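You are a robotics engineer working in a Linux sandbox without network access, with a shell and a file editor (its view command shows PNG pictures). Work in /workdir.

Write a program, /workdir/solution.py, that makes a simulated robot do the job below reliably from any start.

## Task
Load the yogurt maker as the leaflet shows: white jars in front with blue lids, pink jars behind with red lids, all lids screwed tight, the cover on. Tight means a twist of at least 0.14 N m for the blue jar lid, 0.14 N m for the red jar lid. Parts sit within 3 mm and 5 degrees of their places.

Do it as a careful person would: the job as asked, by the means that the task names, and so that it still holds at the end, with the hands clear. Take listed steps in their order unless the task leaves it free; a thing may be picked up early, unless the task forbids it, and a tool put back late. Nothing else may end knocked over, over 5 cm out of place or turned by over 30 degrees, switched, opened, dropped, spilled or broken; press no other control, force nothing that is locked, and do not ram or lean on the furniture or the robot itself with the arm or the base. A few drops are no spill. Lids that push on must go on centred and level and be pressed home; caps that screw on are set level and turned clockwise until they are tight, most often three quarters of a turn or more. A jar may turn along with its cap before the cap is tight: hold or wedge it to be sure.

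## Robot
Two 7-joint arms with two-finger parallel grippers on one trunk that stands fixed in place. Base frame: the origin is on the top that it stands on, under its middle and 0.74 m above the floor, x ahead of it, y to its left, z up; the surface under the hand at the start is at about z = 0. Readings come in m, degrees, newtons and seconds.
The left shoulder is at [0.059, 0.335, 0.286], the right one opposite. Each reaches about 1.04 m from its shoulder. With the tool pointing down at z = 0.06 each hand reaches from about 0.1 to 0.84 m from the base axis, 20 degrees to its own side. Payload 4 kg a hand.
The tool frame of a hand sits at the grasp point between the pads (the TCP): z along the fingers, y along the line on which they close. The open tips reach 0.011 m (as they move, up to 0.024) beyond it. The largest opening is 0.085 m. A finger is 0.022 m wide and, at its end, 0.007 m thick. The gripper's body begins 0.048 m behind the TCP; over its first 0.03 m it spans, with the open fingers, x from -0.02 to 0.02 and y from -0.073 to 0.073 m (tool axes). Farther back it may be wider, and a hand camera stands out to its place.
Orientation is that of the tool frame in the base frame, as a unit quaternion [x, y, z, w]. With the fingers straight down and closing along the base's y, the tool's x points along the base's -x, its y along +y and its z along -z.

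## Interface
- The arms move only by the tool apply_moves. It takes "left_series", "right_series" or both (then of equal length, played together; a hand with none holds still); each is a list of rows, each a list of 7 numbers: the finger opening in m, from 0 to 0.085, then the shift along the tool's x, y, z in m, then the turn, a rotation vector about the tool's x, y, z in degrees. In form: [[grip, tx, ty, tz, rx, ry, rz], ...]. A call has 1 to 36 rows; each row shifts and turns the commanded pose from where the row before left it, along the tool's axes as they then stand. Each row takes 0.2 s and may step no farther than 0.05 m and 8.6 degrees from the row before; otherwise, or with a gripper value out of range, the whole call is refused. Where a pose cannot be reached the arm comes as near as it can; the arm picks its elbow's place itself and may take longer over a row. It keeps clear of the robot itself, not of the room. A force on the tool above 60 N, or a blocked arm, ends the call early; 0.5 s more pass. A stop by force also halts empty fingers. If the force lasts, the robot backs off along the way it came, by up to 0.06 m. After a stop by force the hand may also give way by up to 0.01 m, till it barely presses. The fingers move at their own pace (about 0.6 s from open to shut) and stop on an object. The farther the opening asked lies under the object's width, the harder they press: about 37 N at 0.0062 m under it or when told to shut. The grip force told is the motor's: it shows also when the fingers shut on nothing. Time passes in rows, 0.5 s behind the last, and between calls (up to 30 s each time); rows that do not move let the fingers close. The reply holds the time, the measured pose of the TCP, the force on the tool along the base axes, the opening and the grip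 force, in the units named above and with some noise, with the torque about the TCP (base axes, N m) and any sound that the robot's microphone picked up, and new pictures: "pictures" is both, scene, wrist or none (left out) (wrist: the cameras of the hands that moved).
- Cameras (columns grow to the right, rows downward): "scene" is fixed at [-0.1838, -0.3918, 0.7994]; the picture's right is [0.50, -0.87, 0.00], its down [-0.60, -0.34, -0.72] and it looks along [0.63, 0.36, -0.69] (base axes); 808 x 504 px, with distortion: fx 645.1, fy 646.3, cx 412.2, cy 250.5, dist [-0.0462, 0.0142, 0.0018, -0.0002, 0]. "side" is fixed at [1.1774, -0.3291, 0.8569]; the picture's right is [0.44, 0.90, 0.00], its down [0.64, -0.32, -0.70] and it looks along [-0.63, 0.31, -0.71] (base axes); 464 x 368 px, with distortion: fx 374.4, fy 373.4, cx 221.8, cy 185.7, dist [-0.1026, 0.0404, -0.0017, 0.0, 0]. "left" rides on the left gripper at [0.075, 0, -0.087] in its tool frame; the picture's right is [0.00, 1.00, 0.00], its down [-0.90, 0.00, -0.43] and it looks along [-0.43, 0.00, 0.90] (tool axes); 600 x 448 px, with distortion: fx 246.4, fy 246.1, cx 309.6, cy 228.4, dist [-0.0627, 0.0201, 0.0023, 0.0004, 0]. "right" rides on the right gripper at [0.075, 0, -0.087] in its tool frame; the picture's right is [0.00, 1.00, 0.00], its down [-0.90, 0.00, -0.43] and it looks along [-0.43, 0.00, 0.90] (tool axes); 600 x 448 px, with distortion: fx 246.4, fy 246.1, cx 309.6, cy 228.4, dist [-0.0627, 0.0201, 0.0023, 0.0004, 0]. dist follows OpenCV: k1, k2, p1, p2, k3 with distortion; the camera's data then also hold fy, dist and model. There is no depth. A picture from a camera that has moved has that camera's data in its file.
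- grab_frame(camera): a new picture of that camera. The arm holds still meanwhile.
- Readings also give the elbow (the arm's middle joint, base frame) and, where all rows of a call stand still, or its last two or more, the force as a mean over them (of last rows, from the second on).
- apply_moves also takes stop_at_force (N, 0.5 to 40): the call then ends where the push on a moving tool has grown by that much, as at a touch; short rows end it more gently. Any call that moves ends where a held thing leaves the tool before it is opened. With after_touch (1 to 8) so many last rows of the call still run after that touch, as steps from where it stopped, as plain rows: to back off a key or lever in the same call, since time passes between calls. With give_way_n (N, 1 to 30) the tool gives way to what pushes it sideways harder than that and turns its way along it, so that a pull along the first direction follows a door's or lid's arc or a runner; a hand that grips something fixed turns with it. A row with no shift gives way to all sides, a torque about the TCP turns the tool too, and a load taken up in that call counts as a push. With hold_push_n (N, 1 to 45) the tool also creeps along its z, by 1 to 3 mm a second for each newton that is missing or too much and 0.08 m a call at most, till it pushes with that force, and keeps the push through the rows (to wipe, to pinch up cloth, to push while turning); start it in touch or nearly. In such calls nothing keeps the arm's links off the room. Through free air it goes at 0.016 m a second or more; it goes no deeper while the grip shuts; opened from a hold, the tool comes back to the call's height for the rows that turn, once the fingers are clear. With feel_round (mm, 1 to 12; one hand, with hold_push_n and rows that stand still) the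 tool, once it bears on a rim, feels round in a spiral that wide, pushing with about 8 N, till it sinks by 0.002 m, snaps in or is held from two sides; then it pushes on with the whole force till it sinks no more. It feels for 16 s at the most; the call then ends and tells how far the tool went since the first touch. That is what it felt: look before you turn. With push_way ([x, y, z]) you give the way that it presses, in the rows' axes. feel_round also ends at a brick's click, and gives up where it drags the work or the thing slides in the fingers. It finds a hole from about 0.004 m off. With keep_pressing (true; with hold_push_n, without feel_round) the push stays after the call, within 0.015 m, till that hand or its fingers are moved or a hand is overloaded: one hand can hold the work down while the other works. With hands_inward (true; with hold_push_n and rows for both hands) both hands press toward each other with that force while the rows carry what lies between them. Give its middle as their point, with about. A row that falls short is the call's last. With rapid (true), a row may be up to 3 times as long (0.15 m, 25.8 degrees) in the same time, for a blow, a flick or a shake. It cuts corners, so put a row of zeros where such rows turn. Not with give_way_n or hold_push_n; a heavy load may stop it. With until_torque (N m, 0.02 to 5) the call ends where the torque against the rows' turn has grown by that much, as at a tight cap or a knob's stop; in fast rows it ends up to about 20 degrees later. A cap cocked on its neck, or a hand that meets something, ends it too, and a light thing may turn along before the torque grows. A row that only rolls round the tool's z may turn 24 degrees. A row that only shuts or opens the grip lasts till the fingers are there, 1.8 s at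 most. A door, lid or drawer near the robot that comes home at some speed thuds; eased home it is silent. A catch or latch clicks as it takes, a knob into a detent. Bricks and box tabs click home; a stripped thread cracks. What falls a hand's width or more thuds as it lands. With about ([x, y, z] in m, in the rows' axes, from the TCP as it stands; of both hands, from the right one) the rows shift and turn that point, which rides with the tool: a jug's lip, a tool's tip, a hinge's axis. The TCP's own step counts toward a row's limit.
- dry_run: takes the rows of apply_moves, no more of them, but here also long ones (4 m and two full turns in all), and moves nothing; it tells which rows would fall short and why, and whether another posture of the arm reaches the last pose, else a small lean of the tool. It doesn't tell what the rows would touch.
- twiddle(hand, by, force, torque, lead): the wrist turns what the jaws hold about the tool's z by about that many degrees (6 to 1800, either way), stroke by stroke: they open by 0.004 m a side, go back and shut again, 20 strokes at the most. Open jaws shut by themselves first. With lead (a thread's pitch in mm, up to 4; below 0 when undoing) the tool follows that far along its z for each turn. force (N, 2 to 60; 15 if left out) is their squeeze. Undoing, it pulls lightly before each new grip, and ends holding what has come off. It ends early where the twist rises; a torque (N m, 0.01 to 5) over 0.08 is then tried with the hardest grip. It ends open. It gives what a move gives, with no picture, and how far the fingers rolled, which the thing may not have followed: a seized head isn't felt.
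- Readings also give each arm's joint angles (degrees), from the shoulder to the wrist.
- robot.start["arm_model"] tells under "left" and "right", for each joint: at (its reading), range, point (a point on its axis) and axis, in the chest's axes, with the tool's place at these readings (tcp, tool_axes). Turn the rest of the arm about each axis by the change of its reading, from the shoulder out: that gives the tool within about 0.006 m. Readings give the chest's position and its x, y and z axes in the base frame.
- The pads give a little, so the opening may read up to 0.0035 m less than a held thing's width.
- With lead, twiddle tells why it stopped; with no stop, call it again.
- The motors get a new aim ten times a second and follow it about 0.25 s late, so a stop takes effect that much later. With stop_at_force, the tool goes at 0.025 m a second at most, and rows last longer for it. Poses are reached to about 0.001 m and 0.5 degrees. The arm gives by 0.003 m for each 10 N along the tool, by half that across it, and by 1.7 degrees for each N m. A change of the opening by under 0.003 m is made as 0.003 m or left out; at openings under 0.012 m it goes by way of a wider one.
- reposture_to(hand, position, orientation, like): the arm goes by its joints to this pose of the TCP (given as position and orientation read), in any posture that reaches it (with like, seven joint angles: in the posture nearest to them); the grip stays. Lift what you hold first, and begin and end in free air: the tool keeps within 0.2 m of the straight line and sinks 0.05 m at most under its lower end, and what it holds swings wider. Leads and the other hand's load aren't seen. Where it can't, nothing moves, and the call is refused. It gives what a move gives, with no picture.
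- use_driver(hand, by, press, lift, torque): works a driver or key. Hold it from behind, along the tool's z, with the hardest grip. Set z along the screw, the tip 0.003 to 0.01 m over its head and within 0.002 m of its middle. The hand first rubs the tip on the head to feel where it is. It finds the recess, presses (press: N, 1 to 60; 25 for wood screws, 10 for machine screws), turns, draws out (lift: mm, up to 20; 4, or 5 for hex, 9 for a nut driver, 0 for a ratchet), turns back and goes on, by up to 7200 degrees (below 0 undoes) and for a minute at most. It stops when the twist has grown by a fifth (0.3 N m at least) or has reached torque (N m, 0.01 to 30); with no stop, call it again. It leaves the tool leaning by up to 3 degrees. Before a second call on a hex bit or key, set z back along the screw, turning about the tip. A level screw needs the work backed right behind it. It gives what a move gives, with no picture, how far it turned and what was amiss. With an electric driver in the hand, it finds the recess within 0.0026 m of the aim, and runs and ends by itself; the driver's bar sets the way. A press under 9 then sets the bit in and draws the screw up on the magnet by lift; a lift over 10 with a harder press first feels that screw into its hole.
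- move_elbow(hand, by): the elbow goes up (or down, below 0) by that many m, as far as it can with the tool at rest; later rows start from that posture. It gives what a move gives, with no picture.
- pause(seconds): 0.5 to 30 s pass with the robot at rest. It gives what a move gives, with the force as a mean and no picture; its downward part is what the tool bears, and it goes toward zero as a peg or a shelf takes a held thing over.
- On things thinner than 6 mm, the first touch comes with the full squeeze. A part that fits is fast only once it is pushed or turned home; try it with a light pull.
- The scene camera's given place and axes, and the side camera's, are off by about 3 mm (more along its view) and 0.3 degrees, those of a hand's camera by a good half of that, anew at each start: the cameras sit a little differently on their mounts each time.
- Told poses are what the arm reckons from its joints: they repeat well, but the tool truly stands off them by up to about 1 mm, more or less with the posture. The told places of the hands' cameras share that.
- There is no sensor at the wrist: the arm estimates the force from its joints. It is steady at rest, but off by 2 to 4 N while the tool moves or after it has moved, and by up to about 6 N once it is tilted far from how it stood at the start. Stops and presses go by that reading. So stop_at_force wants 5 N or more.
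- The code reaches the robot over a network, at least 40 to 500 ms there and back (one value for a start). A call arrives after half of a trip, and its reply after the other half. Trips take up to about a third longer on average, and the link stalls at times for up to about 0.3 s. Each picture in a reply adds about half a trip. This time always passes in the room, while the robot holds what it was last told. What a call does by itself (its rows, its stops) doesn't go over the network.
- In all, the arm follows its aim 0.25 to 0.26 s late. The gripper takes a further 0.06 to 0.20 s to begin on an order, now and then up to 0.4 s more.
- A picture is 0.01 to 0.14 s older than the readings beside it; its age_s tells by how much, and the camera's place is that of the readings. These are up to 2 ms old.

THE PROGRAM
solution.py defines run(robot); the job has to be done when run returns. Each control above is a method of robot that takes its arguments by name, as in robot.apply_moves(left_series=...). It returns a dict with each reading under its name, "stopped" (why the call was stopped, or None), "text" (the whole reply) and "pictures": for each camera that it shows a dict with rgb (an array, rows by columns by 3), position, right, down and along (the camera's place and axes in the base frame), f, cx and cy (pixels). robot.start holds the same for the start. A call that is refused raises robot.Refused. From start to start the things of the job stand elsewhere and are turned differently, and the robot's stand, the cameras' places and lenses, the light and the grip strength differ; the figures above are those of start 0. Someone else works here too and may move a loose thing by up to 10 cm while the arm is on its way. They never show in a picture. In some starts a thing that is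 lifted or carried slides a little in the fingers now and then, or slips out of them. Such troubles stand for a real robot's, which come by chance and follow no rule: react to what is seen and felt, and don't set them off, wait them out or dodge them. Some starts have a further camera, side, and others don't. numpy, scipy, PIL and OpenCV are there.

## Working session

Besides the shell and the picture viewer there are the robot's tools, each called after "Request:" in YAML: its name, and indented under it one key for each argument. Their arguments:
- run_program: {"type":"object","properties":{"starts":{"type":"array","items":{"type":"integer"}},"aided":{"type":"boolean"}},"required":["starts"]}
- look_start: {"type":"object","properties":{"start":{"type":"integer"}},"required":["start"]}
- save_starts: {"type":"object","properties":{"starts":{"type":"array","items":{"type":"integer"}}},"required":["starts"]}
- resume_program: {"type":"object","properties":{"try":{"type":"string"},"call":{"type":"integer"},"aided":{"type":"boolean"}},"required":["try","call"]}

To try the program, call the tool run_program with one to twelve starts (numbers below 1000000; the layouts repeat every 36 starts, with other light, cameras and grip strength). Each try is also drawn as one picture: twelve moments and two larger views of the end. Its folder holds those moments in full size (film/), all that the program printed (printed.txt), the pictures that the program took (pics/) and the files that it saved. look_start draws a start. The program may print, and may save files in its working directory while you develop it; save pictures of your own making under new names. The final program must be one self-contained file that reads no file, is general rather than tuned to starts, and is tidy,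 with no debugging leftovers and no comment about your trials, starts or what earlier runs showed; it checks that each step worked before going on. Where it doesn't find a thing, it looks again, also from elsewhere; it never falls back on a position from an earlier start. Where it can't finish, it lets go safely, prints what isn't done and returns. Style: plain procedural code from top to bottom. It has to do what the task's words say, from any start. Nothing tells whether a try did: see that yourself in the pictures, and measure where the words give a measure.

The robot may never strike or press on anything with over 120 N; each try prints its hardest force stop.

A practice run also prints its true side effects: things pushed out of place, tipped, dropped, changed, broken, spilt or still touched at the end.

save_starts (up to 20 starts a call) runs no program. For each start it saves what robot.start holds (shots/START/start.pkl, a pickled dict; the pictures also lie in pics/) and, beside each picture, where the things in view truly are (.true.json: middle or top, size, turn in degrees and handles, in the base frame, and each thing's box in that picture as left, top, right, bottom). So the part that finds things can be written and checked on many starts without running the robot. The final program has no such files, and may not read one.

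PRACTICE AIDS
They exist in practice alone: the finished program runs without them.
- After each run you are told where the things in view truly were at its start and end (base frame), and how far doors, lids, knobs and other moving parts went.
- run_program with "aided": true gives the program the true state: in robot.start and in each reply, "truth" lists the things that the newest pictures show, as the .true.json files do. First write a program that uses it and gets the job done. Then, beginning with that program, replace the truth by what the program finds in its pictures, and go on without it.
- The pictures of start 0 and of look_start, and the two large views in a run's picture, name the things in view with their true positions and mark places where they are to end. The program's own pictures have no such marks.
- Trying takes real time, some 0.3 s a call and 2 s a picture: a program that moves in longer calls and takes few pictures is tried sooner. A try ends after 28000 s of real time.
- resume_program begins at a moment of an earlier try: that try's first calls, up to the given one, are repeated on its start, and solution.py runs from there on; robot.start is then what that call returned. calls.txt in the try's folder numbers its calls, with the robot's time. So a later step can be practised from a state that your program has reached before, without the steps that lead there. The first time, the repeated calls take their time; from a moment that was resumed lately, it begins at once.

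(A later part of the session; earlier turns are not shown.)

```bash
cd /workdir; ls; ls src dev runs; wc -l src/*; cat dev/build.sh; cat src/a_head.py src/b_motion.py
```

```text
dev
pics
runs
shots
solution.py
src
start0
dev:
a.png
b.png
build.sh
cam.py
drift.py
leaf.png
lib0.py
m0.png
m1.png
m2.png
m3.png
mock.py
mont.py
showlog.py
sol_tmp.py
survey.py
t1.py
t2.py
t3.py
t4.py
t5.py
threads.py
why.txt

runs:
002_start1
004_start35
005_start0
006_start0
007_start0
008_start0
009_start0
010_start0
011_start0
012_start0
014_start0
015_start2
015_start29
015_start35
015_start8

src:
a_head.py
b_motion.py
c_truth.py
d_job.py
log.py
   49 src/a_head.py
  401 src/b_motion.py
   75 src/c_truth.py
  230 src/d_job.py
   37 src/log.py
  792 total
#!/bin/bash
# build.sh truth|vision [debug]
cd /workdir
V=src/c_$1.py
cat src/a_head.py src/b_motion.py $V src/d_job.py > solution.py
if [ -n "$2" ]; then cat src/$2.py >> solution.py; fi
python3 -c "import ast;ast.parse(open('/workdir/solution.py').read())"
"""Load the yogurt maker in the leaflet's order.

Pink jars go into the back row and get red lids, white jars go into the front row and get
blue lids, and the cover goes on last. Everything is found with the hand cameras.

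A pose is [x, y, z, heading, pitch]: the TCP's place, the direction in which the hand's
camera stands out, and how far the fingers lean from straight down toward that direction.
Lengths are in metres and angles in degrees.
"""
import cv2
import numpy as np
from scipy.spatial.transform import Rotation

HANDS = ("left", "right")
OTHER = {"left": "right", "right": "left"}

# The parts. A thing's place is the middle of its foot.
BASE_HALF = np.array([0.131, 0.093])
DECK_Z, RIM_Z, RIM_WIDTH = 0.048, 0.054, 0.006
WELLS = np.array([[x, y] for y in (-0.038, 0.038) for x in (-0.076, 0.0, 0.076)])
FRONT_ROW, BACK_ROW = (0, 1, 2), (3, 4, 5)
WELL_RADIUS, WELL_FLOOR_Z = 0.0305, 0.018
COVER_HALF, COVER_HEIGHT = np.array([0.1225, 0.0845]), 0.056
HANDLE_HALF, HANDLE_TOP = np.array([0.030, 0.006]), 0.078
LEAFLET_LENGTH, LEAFLET_DEPTH, LEAFLET_HEIGHT = 0.42, 0.193, 0.265
LID_LOOSE_Z, LID_TIGHT_Z = 0.0775, 0.072

# How each part is held: its width and height, the opening on the way down and for letting
# go, the opening that squeezes it, and the height of the fingertips over its foot.
GRIPS = {
    "jar": dict(width=0.054, height=0.066, open=0.076, free=0.063, shut=0.044, tips=0.040),
    "lid": dict(width=0.055, height=0.014, open=0.074, free=0.064, shut=0.046, tips=0.003),
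    "cover": dict(width=0.012, height=0.078, open=0.044, free=0.030, shut=0.0, tips=0.060),
}
PITCHES = (0, 15, 30, 45, 55, -15, -30)
CARRY_Z = 0.104
PARK = {"left": np.array([0.40, 0.31, 0.50, -4.0, 25.0]),
        "right": np.array([0.37, -0.48, 0.50, -25.0, 25.0])}
SURVEY = {"left": [[0.30, 0.08, 0.40, -45.0, 0.0], [0.48, 0.08, 0.40, -25.0, 35.0]],
          "right": [[0.32, -0.25, 0.40, 10.0, 0.0], [0.45, -0.35, 0.40, -15.0, 35.0]]}

# What the program knows as it goes: the robot, its last reading, the things, what is held.
S = {}


class Trouble(Exception):
    """A step can't be finished."""


# ---------------------------------------------------------------- geometry

def spin(degrees, axis="z"):
    """Rotation matrices about one of the axes."""
    vector = np.multiply.outer(degrees, np.eye(3)["xyz".index(axis)])
    return Rotation.from_rotvec(vector, degrees=True).as_matrix()


def wrap(degrees, period=360.0):
    return (degrees + period / 2) % period - period / 2


def orientation(poses):
    return spin(poses[..., 3]) @ spin(-poses[..., 4], "y") @ np.diag([1.0, -1.0, -1.0])


def heading_of(axes):
    return np.degrees(np.arctan2(axes[..., 0, 1], -axes[..., 1, 1]))


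def at_height(poses, z):
    moved = np.array(poses, float)
    moved[..., 2] = z
    return moved


def to_world(thing, points):
    return thing["place"] + np.asarray(points) @ spin(thing["yaw"]).T


def shape_of(thing):
    return thing["kind"].split()[-1]


def well_place(well, z):
    return to_world(S["base"], [*WELLS[well], z])


def tool_frame(hand):
    reading = S["reading"]
    return (np.array(reading[hand + "_position"]),
            Rotation.from_quat(reading[hand + "_orientation"]).as_matrix())


def pose_now(hand):
    position, axes = tool_frame(hand)
    return np.r_[position, heading_of(axes), np.degrees(np.arctan2(axes[2, 0], -axes[2, 2]))]


def joints_now(hand):
    return np.array(S["reading"][hand + "_joint angles"], float)


def tip_reach(opening):
    """How far the fingertips stand beyond the TCP."""
    return np.interp(opening, [0.012, 0.03, 0.055, 0.07, 0.085],
                     [0.0248, 0.0239, 0.0206, 0.0168, 0.0114])


# ---------------------------------------------------------------- the arms

def read_arm(start, hand):
    """The arm's model in the base frame; its points end with the TCP."""
    model, chest = start["arm_model"][hand], np.array(start["chest axes"])
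    axes = np.array(model["axis"]) @ chest
    axes /= np.linalg.norm(axes, axis=1, keepdims=True)
    points = np.array(model["point"] + [model["tcp"]]) @ chest + start["chest position"]
    return dict(at=np.array(model["at"]), range=np.array(model["range"]), axes=axes,
                cross=np.cross(np.eye(3), axes[:, None]), points=points,
                tool=(np.array(model["tool_axes"]) @ chest).T, shoulder=points[1],
                links=np.linalg.norm(np.diff(points[1::2], axis=0), axis=1))


def forward(hand, joints):
    """The joints' points with the TCP, the joints' axes, and the tool's axes."""
    arm = S["arms"][hand]
    angles = np.radians(joints - arm["at"])[..., None, None]
    steps = (np.eye(3) + np.sin(angles) * arm["cross"]
             + (1 - np.cos(angles)) * (arm["cross"] @ arm["cross"]))
    turn = np.broadcast_to(np.eye(3), joints.shape[:-1] + (3, 3))
    points, axes = [turn @ arm["points"][0]], []
    for i in range(7):
        axes.append(turn @ arm["axes"][i])
        turn = turn @ steps[..., i, :, :]
        points.append(points[-1] + turn @ (arm["points"][i + 1] - arm["points"][i]))
    return np.stack(points, -2), np.stack(axes, -2), turn @ arm["tool"]


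def wrist_offset(hand, poses):
    """The wrist's place as seen from the shoulder."""
    arm = S["arms"][hand]
    return poses[..., :3] - arm["links"][2] * orientation(poses)[..., 2] - arm["shoulder"]


def elbow_up(hand, poses):
    """Joint angles that reach the poses with the elbow straight up."""
    upper, fore, _ = S["arms"][hand]["links"]
    x, y, z = np.moveaxis(wrist_offset(hand, poses), -1, 0)
    span = np.sqrt(x * x + y * y + z * z)
    bend = np.arccos(np.clip((span ** 2 - upper ** 2 - fore ** 2) / (2 * upper * fore), -1, 1))
    lean = np.arccos(z / span) - np.arctan2(fore * np.sin(bend), upper + fore * np.cos(bend))
    swing, lean, bend = np.degrees([np.arctan2(y, x), lean, bend])
    _, axes, tool = forward(hand, np.zeros(7))
    forearm = spin(swing) @ spin(lean + bend, "y")
    rest = np.swapaxes(forearm, -1, -2) @ orientation(poses) @ tool.T
    side = np.where(rest[..., 0, 2] < 0, -1, 1)
    wrist = np.degrees([np.arctan2(side * rest[..., 1, 2], side * rest[..., 0, 2]),
                        side * np.arccos(np.clip(rest[..., 2, 2], -1, 1)),
                        np.arctan2(side * rest[..., 2, 1], -side * rest[..., 2, 0])])
    senses = np.sign(axes[:, 1] + axes[:, 2])
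    return np.stack([swing, lean, 0 * swing, bend, *wrist], -1) * senses


def track(hand, joints, poses):
    """The joint angles with which the arm will follow the poses."""
    followed = []
    for position, wanted in zip(poses[:, :3], orientation(poses)):
        for _ in range(2):
            points, axes, tool = forward(hand, joints)
            error = np.r_[position - points[-1], np.cross(tool.T, wanted.T).sum(0) / 2]
            rates = np.hstack([np.cross(axes, points[-1] - points[:-1]), axes])
            step = rates @ np.linalg.solve(rates.T @ rates + 1e-5 * np.eye(6), error)
            joints = joints + np.degrees(step)
        followed.append(joints)
    return np.array(followed)


def joint_room(hand, joints):
    """Degrees left to the nearest limit; a stretched elbow counts as one."""
    low, high = S["arms"][hand]["range"].T
    room = np.minimum(joints - low, high - joints).min(-1)
    return np.minimum(room, joints[..., 3] - 8)


# ---------------------------------------------------------------- keeping clear

def hand_boxes(opening):
    """Boxes (low and high corner, tool frame) round the fingers, the body and the camera."""
    tip, inner = tip_reach(opening), opening / 2
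    finger = np.array([
        [[-0.011, inner, tip - 0.006], [0.011, inner + 0.007, tip]],
        [[-0.0135, inner, tip - 0.038], [0.0135, inner + 0.014, tip - 0.006]],
        [[-0.02, inner, -0.088], [0.02, min(inner + 0.036, 0.075), tip - 0.038]]])
    body = [[[-0.02, -0.06, -0.095], [0.02, 0.06, -0.048]],
            [[-0.058, -0.02, -0.125], [-0.03, 0.02, -0.083]],
            [[0.062, -0.015, -0.118], [0.10, 0.015, -0.083]],
            [[0.04, -0.047, -0.175], [0.075, 0.047, -0.14]]]
    return np.concatenate([finger, finger * [1, -1, 1], body])


def box_edges(low, high, spacing):
    """Points along the edges of a box."""
    counts = np.ceil(np.abs(np.subtract(high, low)) / spacing).astype(int) + 1
    shares = np.stack(np.meshgrid(*[np.linspace(0, 1, n) for n in counts]), -1).reshape(-1, 3)
    return low + shares[(shares % 1 == 0).sum(1) >= 2] * np.subtract(high, low)


def circle(radius, z, count):
    angles = np.linspace(0, 2 * np.pi, count, endpoint=False)
    return np.c_[radius * np.cos(angles), radius * np.sin(angles), np.full(count, z)]


def load_points(hand):
    """Points round the foot and the top of what the hand holds, in the tool frame."""
    held = S["held"]
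    if held is None or held["hand"] != hand:
        return np.zeros((0, 3))
    shape = shape_of(held["thing"])
    if shape == "cover":
        points = box_edges(np.r_[-COVER_HALF, 0], np.r_[COVER_HALF, COVER_HEIGHT], 0.025)
    else:
        grip = GRIPS[shape]
        points = np.vstack([circle(grip["width"] / 2, z, 12) for z in (0, grip["height"])])
    return held["offset"] + points @ held["axes"].T


def prism(middle, half, radius=0.0, axes=np.eye(3), margin=0.0):
    """An obstacle: a box whose cross-section is grown by a radius."""
    return np.r_[middle, half, radius, margin, axes.ravel()]


def rod(start, end, radius, margin=0.015):
    along = np.subtract(end, start)
    axes = Rotation.align_vectors([along], [[0, 0, 1]])[0].as_matrix()
    half = [0, 0, np.linalg.norm(along) / 2 + radius]
    return prism(start + along / 2, half, radius, axes, margin)


def thing_prisms(thing):
    shape, axes = shape_of(thing), spin(thing["yaw"])
    if shape == "leaflet":
        slope = spin(-np.degrees(np.arctan2(LEAFLET_DEPTH, LEAFLET_HEIGHT)), "x")
        sheet = [LEAFLET_LENGTH / 2, 0, np.hypot(LEAFLET_DEPTH, LEAFLET_HEIGHT) / 2]
        return [prism(to_world(thing, [0, 0, LEAFLET_HEIGHT / 2]), sheet, 0, axes @ slope, 0.02)]
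    if shape == "base":
        return [prism(thing["place"], [*BASE_HALF, RIM_Z], 0, axes)]
    if shape == "cover":
        return [prism(to_world(thing, [0, 0, top / 2]), [*half, top / 2], 0, axes)
                for half, top in ((COVER_HALF, COVER_HEIGHT), (HANDLE_HALF, HANDLE_TOP))]
    half = [0, 0, GRIPS[shape]["height"] / 2]
    return [prism(thing["place"] + half, half, GRIPS[shape]["width"] / 2)]


def obstacles(hand, skip=(), ahead=False):
    """The camera mast, the arms' columns, the other arm, and the things that aren't skipped.

    In planning ahead, the other arm counts as parked and gets a wider berth.
    """
    found = [prism([0, 0, 0], [0, 0, 0.09], 0.052, margin=0.01),
             prism([-0.02, 0, 0.1], [0.095, 0.028, 0.01], margin=0.01),
             rod([-0.005, 0, 0.11], [-0.19, 0, 0.85], 0.02)]
    found += [prism(arm["shoulder"] * [1, 1, 0], [0, 0, 0.33], 0.05, margin=0.015)
              for arm in S["arms"].values()]
    other = OTHER[hand]
    points, _, tool = forward(other, elbow_up(other, PARK[other]) if ahead else joints_now(other))
    berth = 0.03 if ahead else 0.012
    found += [rod(points[1], points[3], 0.06, berth), rod(points[3], points[5], 0.055, berth),
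              rod(points[5], points[7] - 0.1 * tool[:, 2], 0.05, berth),
              prism(points[7] + tool @ [0.02, 0, -0.075], [0.08, 0.075, 0.1], 0, tool, berth)]
    held = [S["held"]["thing"]] if S["held"] else []
    for thing in S["things"]:
        if not any(thing is skipped for skipped in [*skip, *held]):
            found += thing_prisms(thing)
    return np.array(found)


def gaps(hand, joints, poses, opening, prisms, loaded=True):
    """For each pose and obstacle, its distance from the arm, the hand and the hand's load."""
    local = [box_edges(low, high, 0.016) for low, high in hand_boxes(opening)]
    local = np.vstack(local + [load_points(hand)] * loaded)
    axes = orientation(poses)
    points = poses[:, None, :3] + local @ np.swapaxes(axes, 1, 2)
    chain = forward(hand, joints)[0]
    shoulder, elbow, wrist = chain[:, 1], chain[:, 3], chain[:, 5]
    links = [np.linspace(shoulder, elbow, 9, axis=1)[:, 4:], np.linspace(elbow, wrist, 7, axis=1),
             np.linspace(wrist, poses[:, :3] - 0.14 * axes[..., 2], 5, axis=1)]
    radii = np.r_[np.zeros(len(local)), [0.06] * 6, [0.052] * 7, [0.046] * 4]
    points = np.concatenate([points] + links, 1)
    distances = []
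    for row in prisms:
        beyond = np.maximum(np.abs((points - row[:3]) @ row[8:].reshape(3, 3)) - row[3:6], 0)
        sideways = np.maximum(np.hypot(beyond[..., 0], beyond[..., 1]) - row[6], 0)
        distances.append((np.hypot(sideways, beyond[..., 2]) - radii).min(1) - row[7])
    return np.array(distances).T


def pose_costs(hand, poses, opening, prisms):
    """How awkward each pose is: near a limit or near a thing. Infinite where it can't be taken."""
    joints = elbow_up(hand, poses)
    room = joint_room(hand, joints)
    costs = np.full(len(poses), np.inf)
    able = np.flatnonzero(room > 4)
    if len(able):
        joints = joints[able]
        near = gaps(hand, joints, poses[able], opening, prisms, loaded=False)
        sideways = np.sin(np.radians(joints[:, 4:6])).prod(1)
        costs[able] = (4 * np.exp(-np.maximum(near, 0) / 0.005).sum(1)
                       + 4 * np.exp(-room[able] / 8) + (joints[:, 6] / 140) ** 2
                       + 4 * sideways ** 2 + np.where(near.min(1) < 0.002, np.inf, 0))
    return costs


# ---------------------------------------------------------------- moving

def note(reading):
    """Keep the newest reading, and let a held thing go along with its hand."""
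    S["reading"] = reading
    if S["held"]:
        held = S["held"]
        position, axes = tool_frame(held["hand"])
        turned = axes @ held["axes"]
        held["thing"]["place"] = position + axes @ held["offset"]
        held["thing"]["yaw"] = np.degrees(np.arctan2(turned[1, 0], turned[0, 0]))
    return reading


def play(hand, rows, **options):
    """Run rows of shifts and turns. Tells whether they ran to their end."""
    rows = [[S["opening"][hand], *map(float, row)] for row in rows]
    for first in range(0, len(rows), 36):
        series = {hand + "_series": rows[first:first + 36]}
        if note(S["robot"].apply_moves(**series, **options))["stopped"]:
            return False
    return True


def follow(hand, poses, **options):
    position, axes = tool_frame(hand)
    positions = np.vstack([position, poses[:, :3]])
    frames = np.concatenate([[axes], orientation(poses)])
    back = np.swapaxes(frames[:-1], 1, 2)
    shifts = (back @ np.diff(positions, axis=0)[..., None])[..., 0]
    turns = Rotation.from_matrix(back @ frames[1:]).as_rotvec(degrees=True)
    return play(hand, np.hstack([shifts, turns]), **options)


def spaced(poses, step):
    """The same way in steps that fit a row, without its first pose."""
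    moves = np.diff(poses, axis=0)
    lengths = np.maximum(np.linalg.norm(moves[:, :3], axis=1) / step,
                         np.hypot(moves[:, 3], moves[:, 4]) / 7.5)
    along = np.r_[0, np.cumsum(lengths + 1e-9)]
    marks = np.linspace(0, along[-1], int(np.ceil(along[-1])) + 1)[1:]
    return np.stack([np.interp(marks, along, column) for column in poses.T], 1)


def straight(hand, goal, step=0.03, **options):
    """A short move in a straight line."""
    start, goal = pose_now(hand), np.array(goal, float)
    goal[3] = start[3] + wrap(goal[3] - start[3])
    return follow(hand, spaced(np.array([start, goal]), step), **options)


def settle(hand, goal):
    """Go to a pose nearby and correct what is left over."""
    for _ in range(3):
        if not straight(hand, goal, 0.02):
            return False
        if np.linalg.norm(pose_now(hand)[:2] - goal[:2]) < 0.0005:
            break
    return True


def set_opening(hand, opening):
    """Move the fingers and give the width that they come to."""
    if opening != S["opening"][hand]:
        S["opening"][hand] = opening
        play(hand, np.zeros((2, 6)))
    return S["reading"][hand + "_grip_width"]


def way_is_clear(hand, poses):
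    """Whether the arm can follow the poses, coming no nearer to anything than it may."""
    reach = S["arms"][hand]["links"][:2].sum() - 0.003
    if np.linalg.norm(wrist_offset(hand, poses), axis=1).max() > reach:
        return False
    followed = np.vstack([joints_now(hand), track(hand, joints_now(hand), poses)])
    room = joint_room(hand, followed)
    if room.min() < min(3, room[0] - 0.5) or abs(followed[-1, 4]) > 100:
        return False
    if S["leaflet"]:
        # The wall is behind the leaflet: the elbow keeps in front of it, or near its shoulder.
        chain = forward(hand, followed)[0] - S["leaflet"]["place"]
        shoulder, elbow = (chain[:, [1, 3]] @ spin(S["leaflet"]["yaw"])[:, 1]).T
        if elbow.max() > max(0, shoulder[0] + 0.055, elbow[0] + 0.01):
            return False
    near = gaps(hand, followed, np.vstack([pose_now(hand), poses]), S["opening"][hand],
                obstacles(hand))
    ends = np.minimum(near[0], np.maximum(near[-1], 0.003))
    return bool((near >= np.minimum(0.004, ends - 0.002)).all())


def ways(hand, goal):
    """Ways to a pose, the plainest first: round the shoulder or straight, flat or arched."""
    start, goal = pose_now(hand), np.array(goal, float)
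    shares = np.linspace(0, 1, 41)
    postures = np.linspace(joints_now(hand), elbow_up(hand, goal), len(shares))
    headings = np.unwrap(heading_of(forward(hand, postures)[2]), period=360)
    unwound = start[3] + headings[-1] - headings[0]
    goal[3] = unwound + wrap(goal[3] - unwound)
    line = np.linspace(start, goal, len(shares))
    wrist = wrist_offset(hand, line) @ [1, 1j, 0]
    bow = wrist[0] * (wrist[-1] / wrist[0]) ** shares - wrist
    arch = np.minimum(1, 5 * np.minimum(shares, 1 - shares))
    for rise in (0.0, 0.03, 0.08, 0.16, 0.25):
        for curve in (1.0, 0.0, 2.5, -2.0):
            way = line.copy()
            way[:, :3] += np.c_[curve * bow.real, curve * bow.imag, rise * arch]
            yield spaced(way, 0.03 if S["held"] else 0.04)


def raise_elbow(hand, slack):
    """Bring the elbow back up where it has swung off by more than the slack; the tool stays."""
    postures = np.array([joints_now(hand), elbow_up(hand, pose_now(hand))])
    hinges, wanted = forward(hand, postures)[1][:, 3], postures[1]
    if (hinges[0] @ hinges[1] > np.cos(np.radians(slack)) or joint_room(hand, wanted) < 4
            or np.abs(wanted - postures[0]).max() > 110):
        return
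    position, axes = tool_frame(hand)
    try:
        note(S["robot"].reposture_to(hand=hand, position=position.tolist(), like=wanted.tolist(),
                                     orientation=Rotation.from_matrix(axes).as_quat().tolist()))
    except S["robot"].Refused:
        pass


def travel(hand, goal):
    """Go to a pose through free air. Tells whether the hand got there."""
    for slack in (40 if S["held"] else 18, 4):
        raise_elbow(hand, slack)
        way = next((way for way in ways(hand, goal) if way_is_clear(hand, way)), None)
        if way is not None:
            return follow(hand, way) and np.linalg.norm(pose_now(hand)[:3] - goal[:3]) < 0.015
    return False


def park(hand):
    if np.linalg.norm(pose_now(hand)[:3] - PARK[hand][:3]) > 0.03 and not travel(hand, PARK[hand]):
        raise Trouble(f"the {hand} arm finds no way to its resting place")
```

```bash
cd /workdir; cat src/c_truth.py src/d_job.py src/log.py; cat dev/cam.py dev/survey.py dev/mont.py
```

```text
# ---------------------------------------------------------------- truth stand-in (development only)
KINDS = {"yogurt maker base": "base", "white yogurt jar": "white jar", "pink yogurt jar": "pink jar",
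         "blue jar lid": "blue lid", "red jar lid": "red lid", "clear cover": "cover",
         "yogurt maker leaflet": "leaflet"}


def take_truth(reading, first=False):
    seen = [dict(kind=KINDS[t["name"]], place=np.r_[t["centre"][:2], t["foot_top_z"][0]], yaw=t["yaw"], well=None, tilt=t["tilt"])
            for t in reading["truth"] if t["name"] in KINDS]
    if first:
        S["things"] = seen
        S["base"] = next(t for t in seen if t["kind"] == "base")
        return
    pairs = sorted((np.linalg.norm(a["place"] - b["place"]), i, j) for i, a in enumerate(S["things"])
                   for j, b in enumerate(seen) if a["kind"] == b["kind"])
    ui, uj = set(), set()
    for d, i, j in pairs:
        if i in ui or j in uj or d > 0.2:
            continue
        ui.add(i); uj.add(j)
        a, b = S["things"][i], seen[j]
        if d > 0.003 or b["tilt"] > 1:
            print("      truth:", a["kind"], np.round(a["place"], 4), "->", np.round(b["place"], 4), "tilt", b["tilt"], "t", reading.get("time"))
        a["place"], a["yaw"], a["tilt"] = b["place"], b["yaw"], b["tilt"]
        if S["held"] and S["held"]["thing"] is a:
            position, axes = tool_frame(S["held"]["hand"])
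            S["held"]["offset"] = axes.T @ (a["place"] - position)
            S["held"]["axes"] = axes.T @ spin(a["yaw"])


def survey():
    for hand in HANDS:
        pose = pose_now(hand)
        if pose[2] < 0.33:
            pose[:2] += 0.08 * (S["arms"][hand]["shoulder"][:2] - pose[:2])
            straight(hand, at_height(pose, 0.33))
    S["things"] = [dict(kind="slab", place=np.zeros(3), yaw=0, well=None)][:0]
    first = S["robot"].start
    for hand in ("right", "left"):
        for pose in SURVEY[hand] + [PARK[hand]]:
            if travel(hand, np.array(pose)):
                S["robot"].grab_frame(camera=hand)
            else:
                print("no way to survey", hand, pose)
    take_truth(first, True)
    S["leaflet"] = next(t for t in S["things"] if t["kind"] == "leaflet")
    for hand in ("left", "right"):
        use_hand(hand)
        shoulder = S["arms"][hand]["shoulder"]
        x, y, _ = S["base"]["place"] - shoulder
        swing = np.degrees(np.arctan2(y, x))
        spot = shoulder + spin(swing) @ [min(np.hypot(x, y), 0.62), 0, 0]
        for turn, z in ((-100, 0.25), (0, 0.19), (100, 0.25)):
            if travel(hand, np.r_[spot[:2], z, swing + turn, 0]):
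                look(hand)
            else:
                print("no way to calib", hand, turn)
    side = np.sign((S["base"]["place"] - S["leaflet"]["place"]) @ spin(S["base"]["yaw"])[:, 1])
    eye = to_world(S["base"], [0, side * 0.24, 0.24])
    heading = S["base"]["yaw"] + side * 90
    poses = np.array([[*(eye - spin(heading + turn) @ [0.075, 0, 0.087]), heading + turn, 0] for turn in (0, 30, -30, 60, -60)])
    costs = [pose_costs(hand, poses, 0.085, obstacles(hand, ahead=True)) + np.array([0, .5, .5, 1, 1]) for hand in HANDS]
    h, k = np.unravel_index(np.argmin(costs), (2, 5))
    use_hand(HANDS[h])
    if travel(HANDS[h], poses[k]):
        look(HANDS[h])
    else:
        print("no way to front", costs)


def look(hand):
    reading = S["robot"].grab_frame(camera=hand)
    take_truth(reading)


# ---------------------------------------------------------------- picking and putting

def grasp_poses(shape, place, headings, pitch):
    """Poses in which the fingers close on a thing that stands at the place."""
    grip, lean = GRIPS[shape], np.radians(pitch)
    rise = grip["tips"] + tip_reach(grip["width"]) * np.cos(lean) + 0.011 * abs(np.sin(lean))
    positions = place + spin(headings) @ [-0.01 * np.sin(lean), 0, rise]
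    return np.c_[positions, headings, np.full(len(headings), pitch)]


def best_heading(hand, shape, spot, pitch, opening, prisms):
    """The cost and the heading of the best grasp at a spot, which has a place and a yaw."""
    headings = spot["yaw"] + np.arange(0, 360, 180 if shape == "cover" else 7.5)
    poses = grasp_poses(shape, spot["place"], headings, pitch)
    above = poses + [0, 0, CARRY_Z - spot["place"][2], 0, 0]
    costs = pose_costs(hand, poses, opening, prisms) + pose_costs(hand, above, opening, prisms)
    return costs.min(), headings[costs.argmin()]


def resting_spot(well, z):
    """Where a part is to end: in a well or, with none, over the base's middle."""
    place = to_world(S["base"], [0, 0, z]) if well is None else well_place(well, z)
    return dict(place=place, yaw=S["base"]["yaw"])


def in_well(well):
    return [thing for thing in S["things"] if well is not None and thing["well"] == well]


def choose_grasp(thing, well, rest_z):
    """The cost, hand, heading and pitch that suit both taking the thing and setting it down."""
    shape, best = shape_of(thing), (np.inf, None, None, None)
    for hand in HANDS:
        prisms = obstacles(hand, [thing, *in_well(well)], ahead=True)
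        for pitch in PITCHES:
            cost = abs(pitch) / 10 + (pitch < 0) + (hand != S["working"])
            if cost < best[0]:
                taking, heading = best_heading(hand, shape, thing, pitch, GRIPS[shape]["open"], prisms)
                cost += taking
            if cost < best[0]:
                spot = resting_spot(well, rest_z)
                cost += best_heading(hand, shape, spot, pitch, GRIPS[shape]["free"], prisms)[0]
            if cost < best[0]:
                best = (cost, hand, heading, pitch)
    return best


def use_hand(hand):
    park(OTHER[hand])
    S["working"] = hand


def rise(hand, by):
    return straight(hand, pose_now(hand) + [0, 0, by, 0, 0], 0.02)


def holding(hand):
    """Whether the fingers still stand as wide as what they took."""
    width = GRIPS[shape_of(S["held"]["thing"])]["width"]
    return abs(S["reading"][hand + "_grip_width"] - width) < 0.005


def pick(hand, thing, heading, pitch):
    """Take the thing and lift it. Tells whether the hand has it."""
    shape = shape_of(thing)
    grip, aimed = GRIPS[shape], thing["place"].copy()
    use_hand(hand)
    S["opening"][hand] = grip["open"]
    lift = [0, 0, CARRY_Z - aimed[2], 0, 0]
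    if not travel(hand, grasp_poses(shape, aimed, [heading], pitch)[0] + lift):
        print("   no way to pick")
        return False
    look(hand)
    if np.linalg.norm(thing["place"] - aimed) > 0.012:
        return False
    if shape == "cover":
        heading += wrap(thing["yaw"] - heading, 180)
    pose = grasp_poses(shape, thing["place"], [heading], pitch)[0]
    over = pose + [0, 0, grip["height"] - grip["tips"] + 0.006, 0, 0]
    if straight(hand, over + [0, 0, 0.03, 0, 0]) and straight(hand, over, stop_at_force=9) and straight(hand, pose, 0.005, stop_at_force=9):
        if abs(set_opening(hand, grip["shut"]) - grip["width"]) < 0.004:
            position, axes = tool_frame(hand)
            offset = axes.T @ (thing["place"] - position) * [1, 0, 1]
            yaw = heading_of(axes) + wrap(thing["yaw"] - heading_of(axes), 180) * 0
            S["held"] = dict(hand=hand, thing=thing, offset=offset, axes=axes.T @ spin(yaw))
            if straight(hand, pose + lift, 0.015) and holding(hand):
                return True
    print("   pick failed", S["reading"]["stopped"], S["reading"][hand + "_grip_width"])
    S["held"] = None
    set_opening(hand, grip["open"])
    straight(hand, pose + lift)
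    look(hand)
    return False


def placing_pose(spot, heading, pitch):
    """The pose that brings the held thing's foot to the spot."""
    pose = np.r_[spot["place"], heading, pitch]
    if shape_of(S["held"]["thing"]) == "cover":
        turned = orientation(pose) @ S["held"]["axes"]
        pose[3] += wrap(spot["yaw"] - np.degrees(np.arctan2(turned[1, 0], turned[0, 0])), 180)
    pose[:3] -= orientation(pose) @ S["held"]["offset"]
    return pose


def put(hand, pitch, well, rest_z, entry_z):
    """Set the held thing down in its place and let go. Tells whether it sits there."""
    thing = S["held"]["thing"]
    shape = shape_of(thing)
    for _ in range(4):
        aimed = resting_spot(well, rest_z)
        prisms = obstacles(hand, in_well(well))
        cost, heading = best_heading(hand, shape, aimed, pitch, GRIPS[shape]["free"], prisms)
        hover = placing_pose(resting_spot(well, CARRY_Z), heading, pitch)
        if not travel(hand, hover) or not holding(hand):
            print("   no way to put", S["reading"]["stopped"], cost)
            break
        look(hand)
        if np.linalg.norm(resting_spot(well, rest_z)["place"] - aimed["place"]) > 0.012:
            continue
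        settle(hand, placing_pose(resting_spot(well, entry_z + 0.005), heading, pitch))
        below = placing_pose(resting_spot(well, rest_z - 0.006), heading, pitch)
        straight(hand, below, 0.004, stop_at_force=6)
        print("   put: foot %.4f" % thing["place"][2], bool(S["reading"]["stopped"]), S["reading"][hand + "_wrist_force"])
        if holding(hand) and thing["place"][2] < rest_z + 0.003:
            S["held"] = None
            thing.update(resting_spot(well, rest_z), well=well)
            set_opening(hand, GRIPS[shape]["free"])
            straight(hand, hover)
            look(hand)
            return True
        straight(hand, hover)
    raise Trouble("put failed")


def bring(kind, well, rest_z, entry_z):
    """Take a loose thing of this kind to its place."""
    for _ in range(6):
        loose = [thing for thing in S["things"] if thing["kind"] == kind and thing["well"] is None]
        grasps = [choose_grasp(thing, well, rest_z) for thing in loose]
        chosen = int(np.argmin([grasp[0] for grasp in grasps]))
        cost, hand, heading, pitch = grasps[chosen]
        print(kind, well, np.round(loose[chosen]["place"], 3), "cost %.1f" % cost, hand, heading, pitch, "t", S["reading"]["time"])
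        if hand is None:
            break
        if pick(hand, loose[chosen], heading, pitch) and put(hand, pitch, well, rest_z, entry_z):
            return loose[chosen]
    raise Trouble(f"no {kind} could be brought to its place")


# ---------------------------------------------------------------- screwing

PRESS_OPENING = 0.036


def roll_rows(degrees, step):
    """Rows that roll the tool; clockwise from above is positive."""
    count = max(1, int(np.ceil(abs(degrees) / step)))
    return np.tile([0, 0, 0, 0, 0, degrees / count], (count, 1))


def screwing_hand(pose):
    """The hand, and its pose with the last joint in mid range, for turning a lid."""
    choices = []
    for hand in HANDS:
        x, y, _ = wrist_offset(hand, pose)
        middle = np.r_[pose[:3], np.degrees(np.arctan2(y, x)), 0]
        prisms = obstacles(hand, ahead=True)
        cost = pose_costs(hand, middle[None], PRESS_OPENING, prisms)[0] + (hand != S["working"])
        choices.append((cost, hand, middle))
    return min(choices, key=lambda choice: choice[0])


def screw(lid):
    """Press the lid with the fingertips and turn it till it is down and tight."""
    tips = GRIPS["lid"]["height"] + tip_reach(PRESS_OPENING)
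    cost, hand, middle = screwing_hand(np.r_[well_place(lid["well"], LID_LOOSE_Z + tips + 0.008), 0, 0])
    print("   screw", hand, "cost %.1f" % cost, np.round(middle, 3))
    use_hand(hand)
    S["opening"][hand] = PRESS_OPENING
    if not travel(hand, middle):
        raise Trouble("no way to the lid")
    raise_elbow(hand, 8)
    for sweep in (150, 120, 90, 60):
        if all(way_is_clear(hand, spaced(np.array([middle, middle + [0, 0, 0, turn, 0]]), 0.04)) for turn in (sweep, -sweep)):
            break
    turned = total = 0
    for stroke in range(6):
        play(hand, roll_rows(-sweep - turned, 20))
        start = middle + [0, 0, 0, sweep, 0]
        settle(hand, start)
        straight(hand, start - [0, 0, 0.02, 0, 0], 0.004, stop_at_force=6)
        touch = pose_now(hand)[2] - tips
        rows = np.vstack([np.zeros((4, 6)), roll_rows(np.clip(510 - total, 90, 2 * sweep), 12)])
        play(hand, rows, hold_push_n=30, until_torque=0.6)
        r = S["reading"]
        twist = r[hand + "_torque"][2]
        pressed = pose_now(hand)
        turned = (start[3] - pressed[3] + 10) % 360 - 10 - sweep
        total += turned + sweep
        rise(hand, 0.025)
        twist -= S["reading"][hand + "_torque"][2]
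        print("   stroke touch %.4f" % touch, "pressed %.4f" % (pressed[2] - tips), "turned %.0f" % (turned + sweep), "twist %.3f" % twist,
              r[hand + "_wrist_force"], r[hand + "_torque"], r[hand + "_grip_width"], r["stopped"], r[hand + "_joint angles"], r[hand + "_elbow"])
        look(hand)
        print("      lid", np.round(lid["place"], 4), lid["yaw"], "jar", [(np.round(t["place"], 4), t["yaw"]) for t in in_well(lid["well"]) if t is not lid])
        if twist > 0.18 and stroke > 0:
            play(hand, roll_rows(-turned, 20))
            return
    raise Trouble("a lid doesn't get tight")


# ---------------------------------------------------------------- the job

def run(robot):
    S.clear()
    S.update(robot=robot, reading=robot.start, things=[], held=None, working=None, leaflet=None,
             arms={hand: read_arm(robot.start, hand) for hand in HANDS},
             opening={hand: 0.085 for hand in HANDS})
    try:
        survey()
        for row, jar, lid in ((BACK_ROW, "pink jar", "red lid"), (FRONT_ROW, "white jar", "blue lid")):
            wells = sorted(row, key=lambda well: -np.linalg.norm(well_place(well, 0)))
            for well in wells:
                bring(jar, well, WELL_FLOOR_Z, DECK_Z)
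            for well in wells:
                screw(bring(lid, well, LID_LOOSE_Z, WELL_FLOOR_Z + GRIPS["jar"]["height"]))
        bring("cover", None, DECK_Z, RIM_Z)
    except Trouble as trouble:
        print("Not done:", trouble)


# ---- development log
import pickle as _pickle
_run = run


class _Spy:
    def __init__(self, robot):
        self._robot, self.log, self.start, self.Refused = robot, [], robot.start, robot.Refused
        self.keep("start", {}, robot.start)

    def keep(self, name, k, r):
        slim = {a: b for a, b in r.items() if a not in ("pictures", "arm_model")}
        slim["cams"] = {c: {a: b for a, b in p.items() if a != "rgb"} for c, p in (r.get("pictures") or {}).items()}
        held = S.get("held")
        self.log.append(dict(name=name, args=k, reply=slim, held=held and dict(kind=held["thing"]["kind"], offset=held["offset"].copy(), axes=held["axes"].copy())))
        if r.get("stopped") and "as was asked" not in r["stopped"]:
            print("      [%d] STOP" % (len(self.log) - 1), r["stopped"][:200])
        for line in r.get("text", "").split("\n"):
            if any(w in line for w in ("out of reach", "sound", "thud", "crack", "click", "clear of")):
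                print("      [%d] TEXT" % (len(self.log) - 1), line[:200])

    def __getattr__(self, name):
        def call(**k):
            r = getattr(self._robot, name)(**k)
            self.keep(name, k, r)
            return r
        return call


def run(robot):
    spy = _Spy(robot)
    try:
        _run(spy)
    finally:
        _pickle.dump(dict(log=spy.log, arm_model=robot.start.get("arm_model")), open("log.pkl", "wb"))
import numpy as np, cv2, json
def load(path):
    c=json.load(open(path.replace('.png','.json')))
    for k in('position','right','down','along','dist'): c[k]=np.array(c[k],float)
    c['rgb']=cv2.imread(path)[:,:,::-1].copy(); return c
def project(c,P):
    d=np.asarray(P,float)-c['position']; z=d@c['along']; x=d@c['right']/z; y=d@c['down']/z
    k1,k2,p1,p2,k3=c['dist']; r=x*x+y*y; f=1+r*(k1+r*(k2+r*k3))
    return np.stack([c['f']*(x*f+2*p1*x*y+p2*(r+2*x*x))+c['cx'],c['fy']*(y*f+p1*(r+2*y*y)+2*p2*x*y)+c['cy']],-1)
def rays(c,uv):
    K=np.array([[c['f'],0,c['cx']],[0,c['fy'],c['cy']],[0,0,1]])
    n=cv2.undistortPointsIter(np.asarray(uv,float).reshape(-1,1,2),K,c['dist'],None,None,(3,30,1e-9)).reshape(-1,2)
    return n[:,:1]*c['right']+n[:,1:]*c['down']+c['along']
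def onplane(c,uv,z):
    d=rays(c,uv); return c['position']+d*((z-c['position'][2])/d[:,2:])
def ortho(c,ctr,z,half,res):
    xs=np.arange(-half[0],half[0],res); ys=np.arange(-half[1],half[1],res)
    X,Y=np.meshgrid(xs+ctr[0],ys+ctr[1],indexing='ij')
    uv=project(c,np.stack([X,Y,X*0+z],-1)).astype(np.float32)
    return cv2.remap(c['rgb'],uv[...,0],uv[...,1],cv2.INTER_CUBIC)
import json,glob,pickle,numpy as np,cv2
def truth(s):
    out={}
    for f in glob.glob(f'shots/{s}/pics/*.true.json'):
        for t in json.load(open(f))['things']:
            out[(t['name'],tuple(t['centre']))]=t
    return list(out.values())
if __name__=='__main__':
  for s in range(40):
    T=truth(s); st=pickle.load(open(f'shots/{s}/start.pkl','rb'))
    print(s,list(st['pictures']),len(T),'scene',st['pictures']['scene']['position'],st['pictures']['scene']['rgb'].shape, st['pictures']['left']['rgb'].shape,st['pictures']['left']['f'],st['chest position'])
    for t in T:
        if 'jar' not in t['name']: print('    ',t['name'],t['centre'],t['size'],t['yaw'])
    print('     J',[(t['name'][0],*t['centre'][:2]) for t in T if t['name'].endswith('jar')],[t['size'] for t in T if t['name'].endswith('jar')][0])
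    print('     L',[(t['name'][0],*t['centre'][:2]) for t in T if t['name'].endswith('lid')],[t['size'] for t in T if t['name'].endswith('lid')][0])
import sys,glob,cv2,numpy as np
def mont(files,out,cols=4,scale=1.0,crop=None):
    ims=[]
    for f in files:
        im=cv2.imread(f)
        if crop: im=im[crop[1]:crop[3],crop[0]:crop[2]]
        im=cv2.resize(im,None,fx=scale,fy=scale,interpolation=cv2.INTER_CUBIC if scale>1 else cv2.INTER_AREA)
        cv2.putText(im,f.split('/')[-1][:-4],(3,16),0,.55,(0,255,255),2); ims.append(im)
    H=max(i.shape[0] for i in ims);W=max(i.shape[1] for i in ims)
    ims=[cv2.copyMakeBorder(i,0,H-i.shape[0],0,W-i.shape[1],0) for i in ims]
    while len(ims)%cols: ims.append(ims[0]*0)
    cv2.imwrite(out,np.vstack([np.hstack(ims[i:i+cols]) for i in range(0,len(ims),cols)]))
if __name__=='__main__':
    cols=int(sys.argv[1]);scale=float(sys.argv[2]); crop=None if sys.argv[3]=='-' else eval(sys.argv[3])
    mont(sys.argv[4:],'/workdir/dev/a.png',cols,scale,crop)
```

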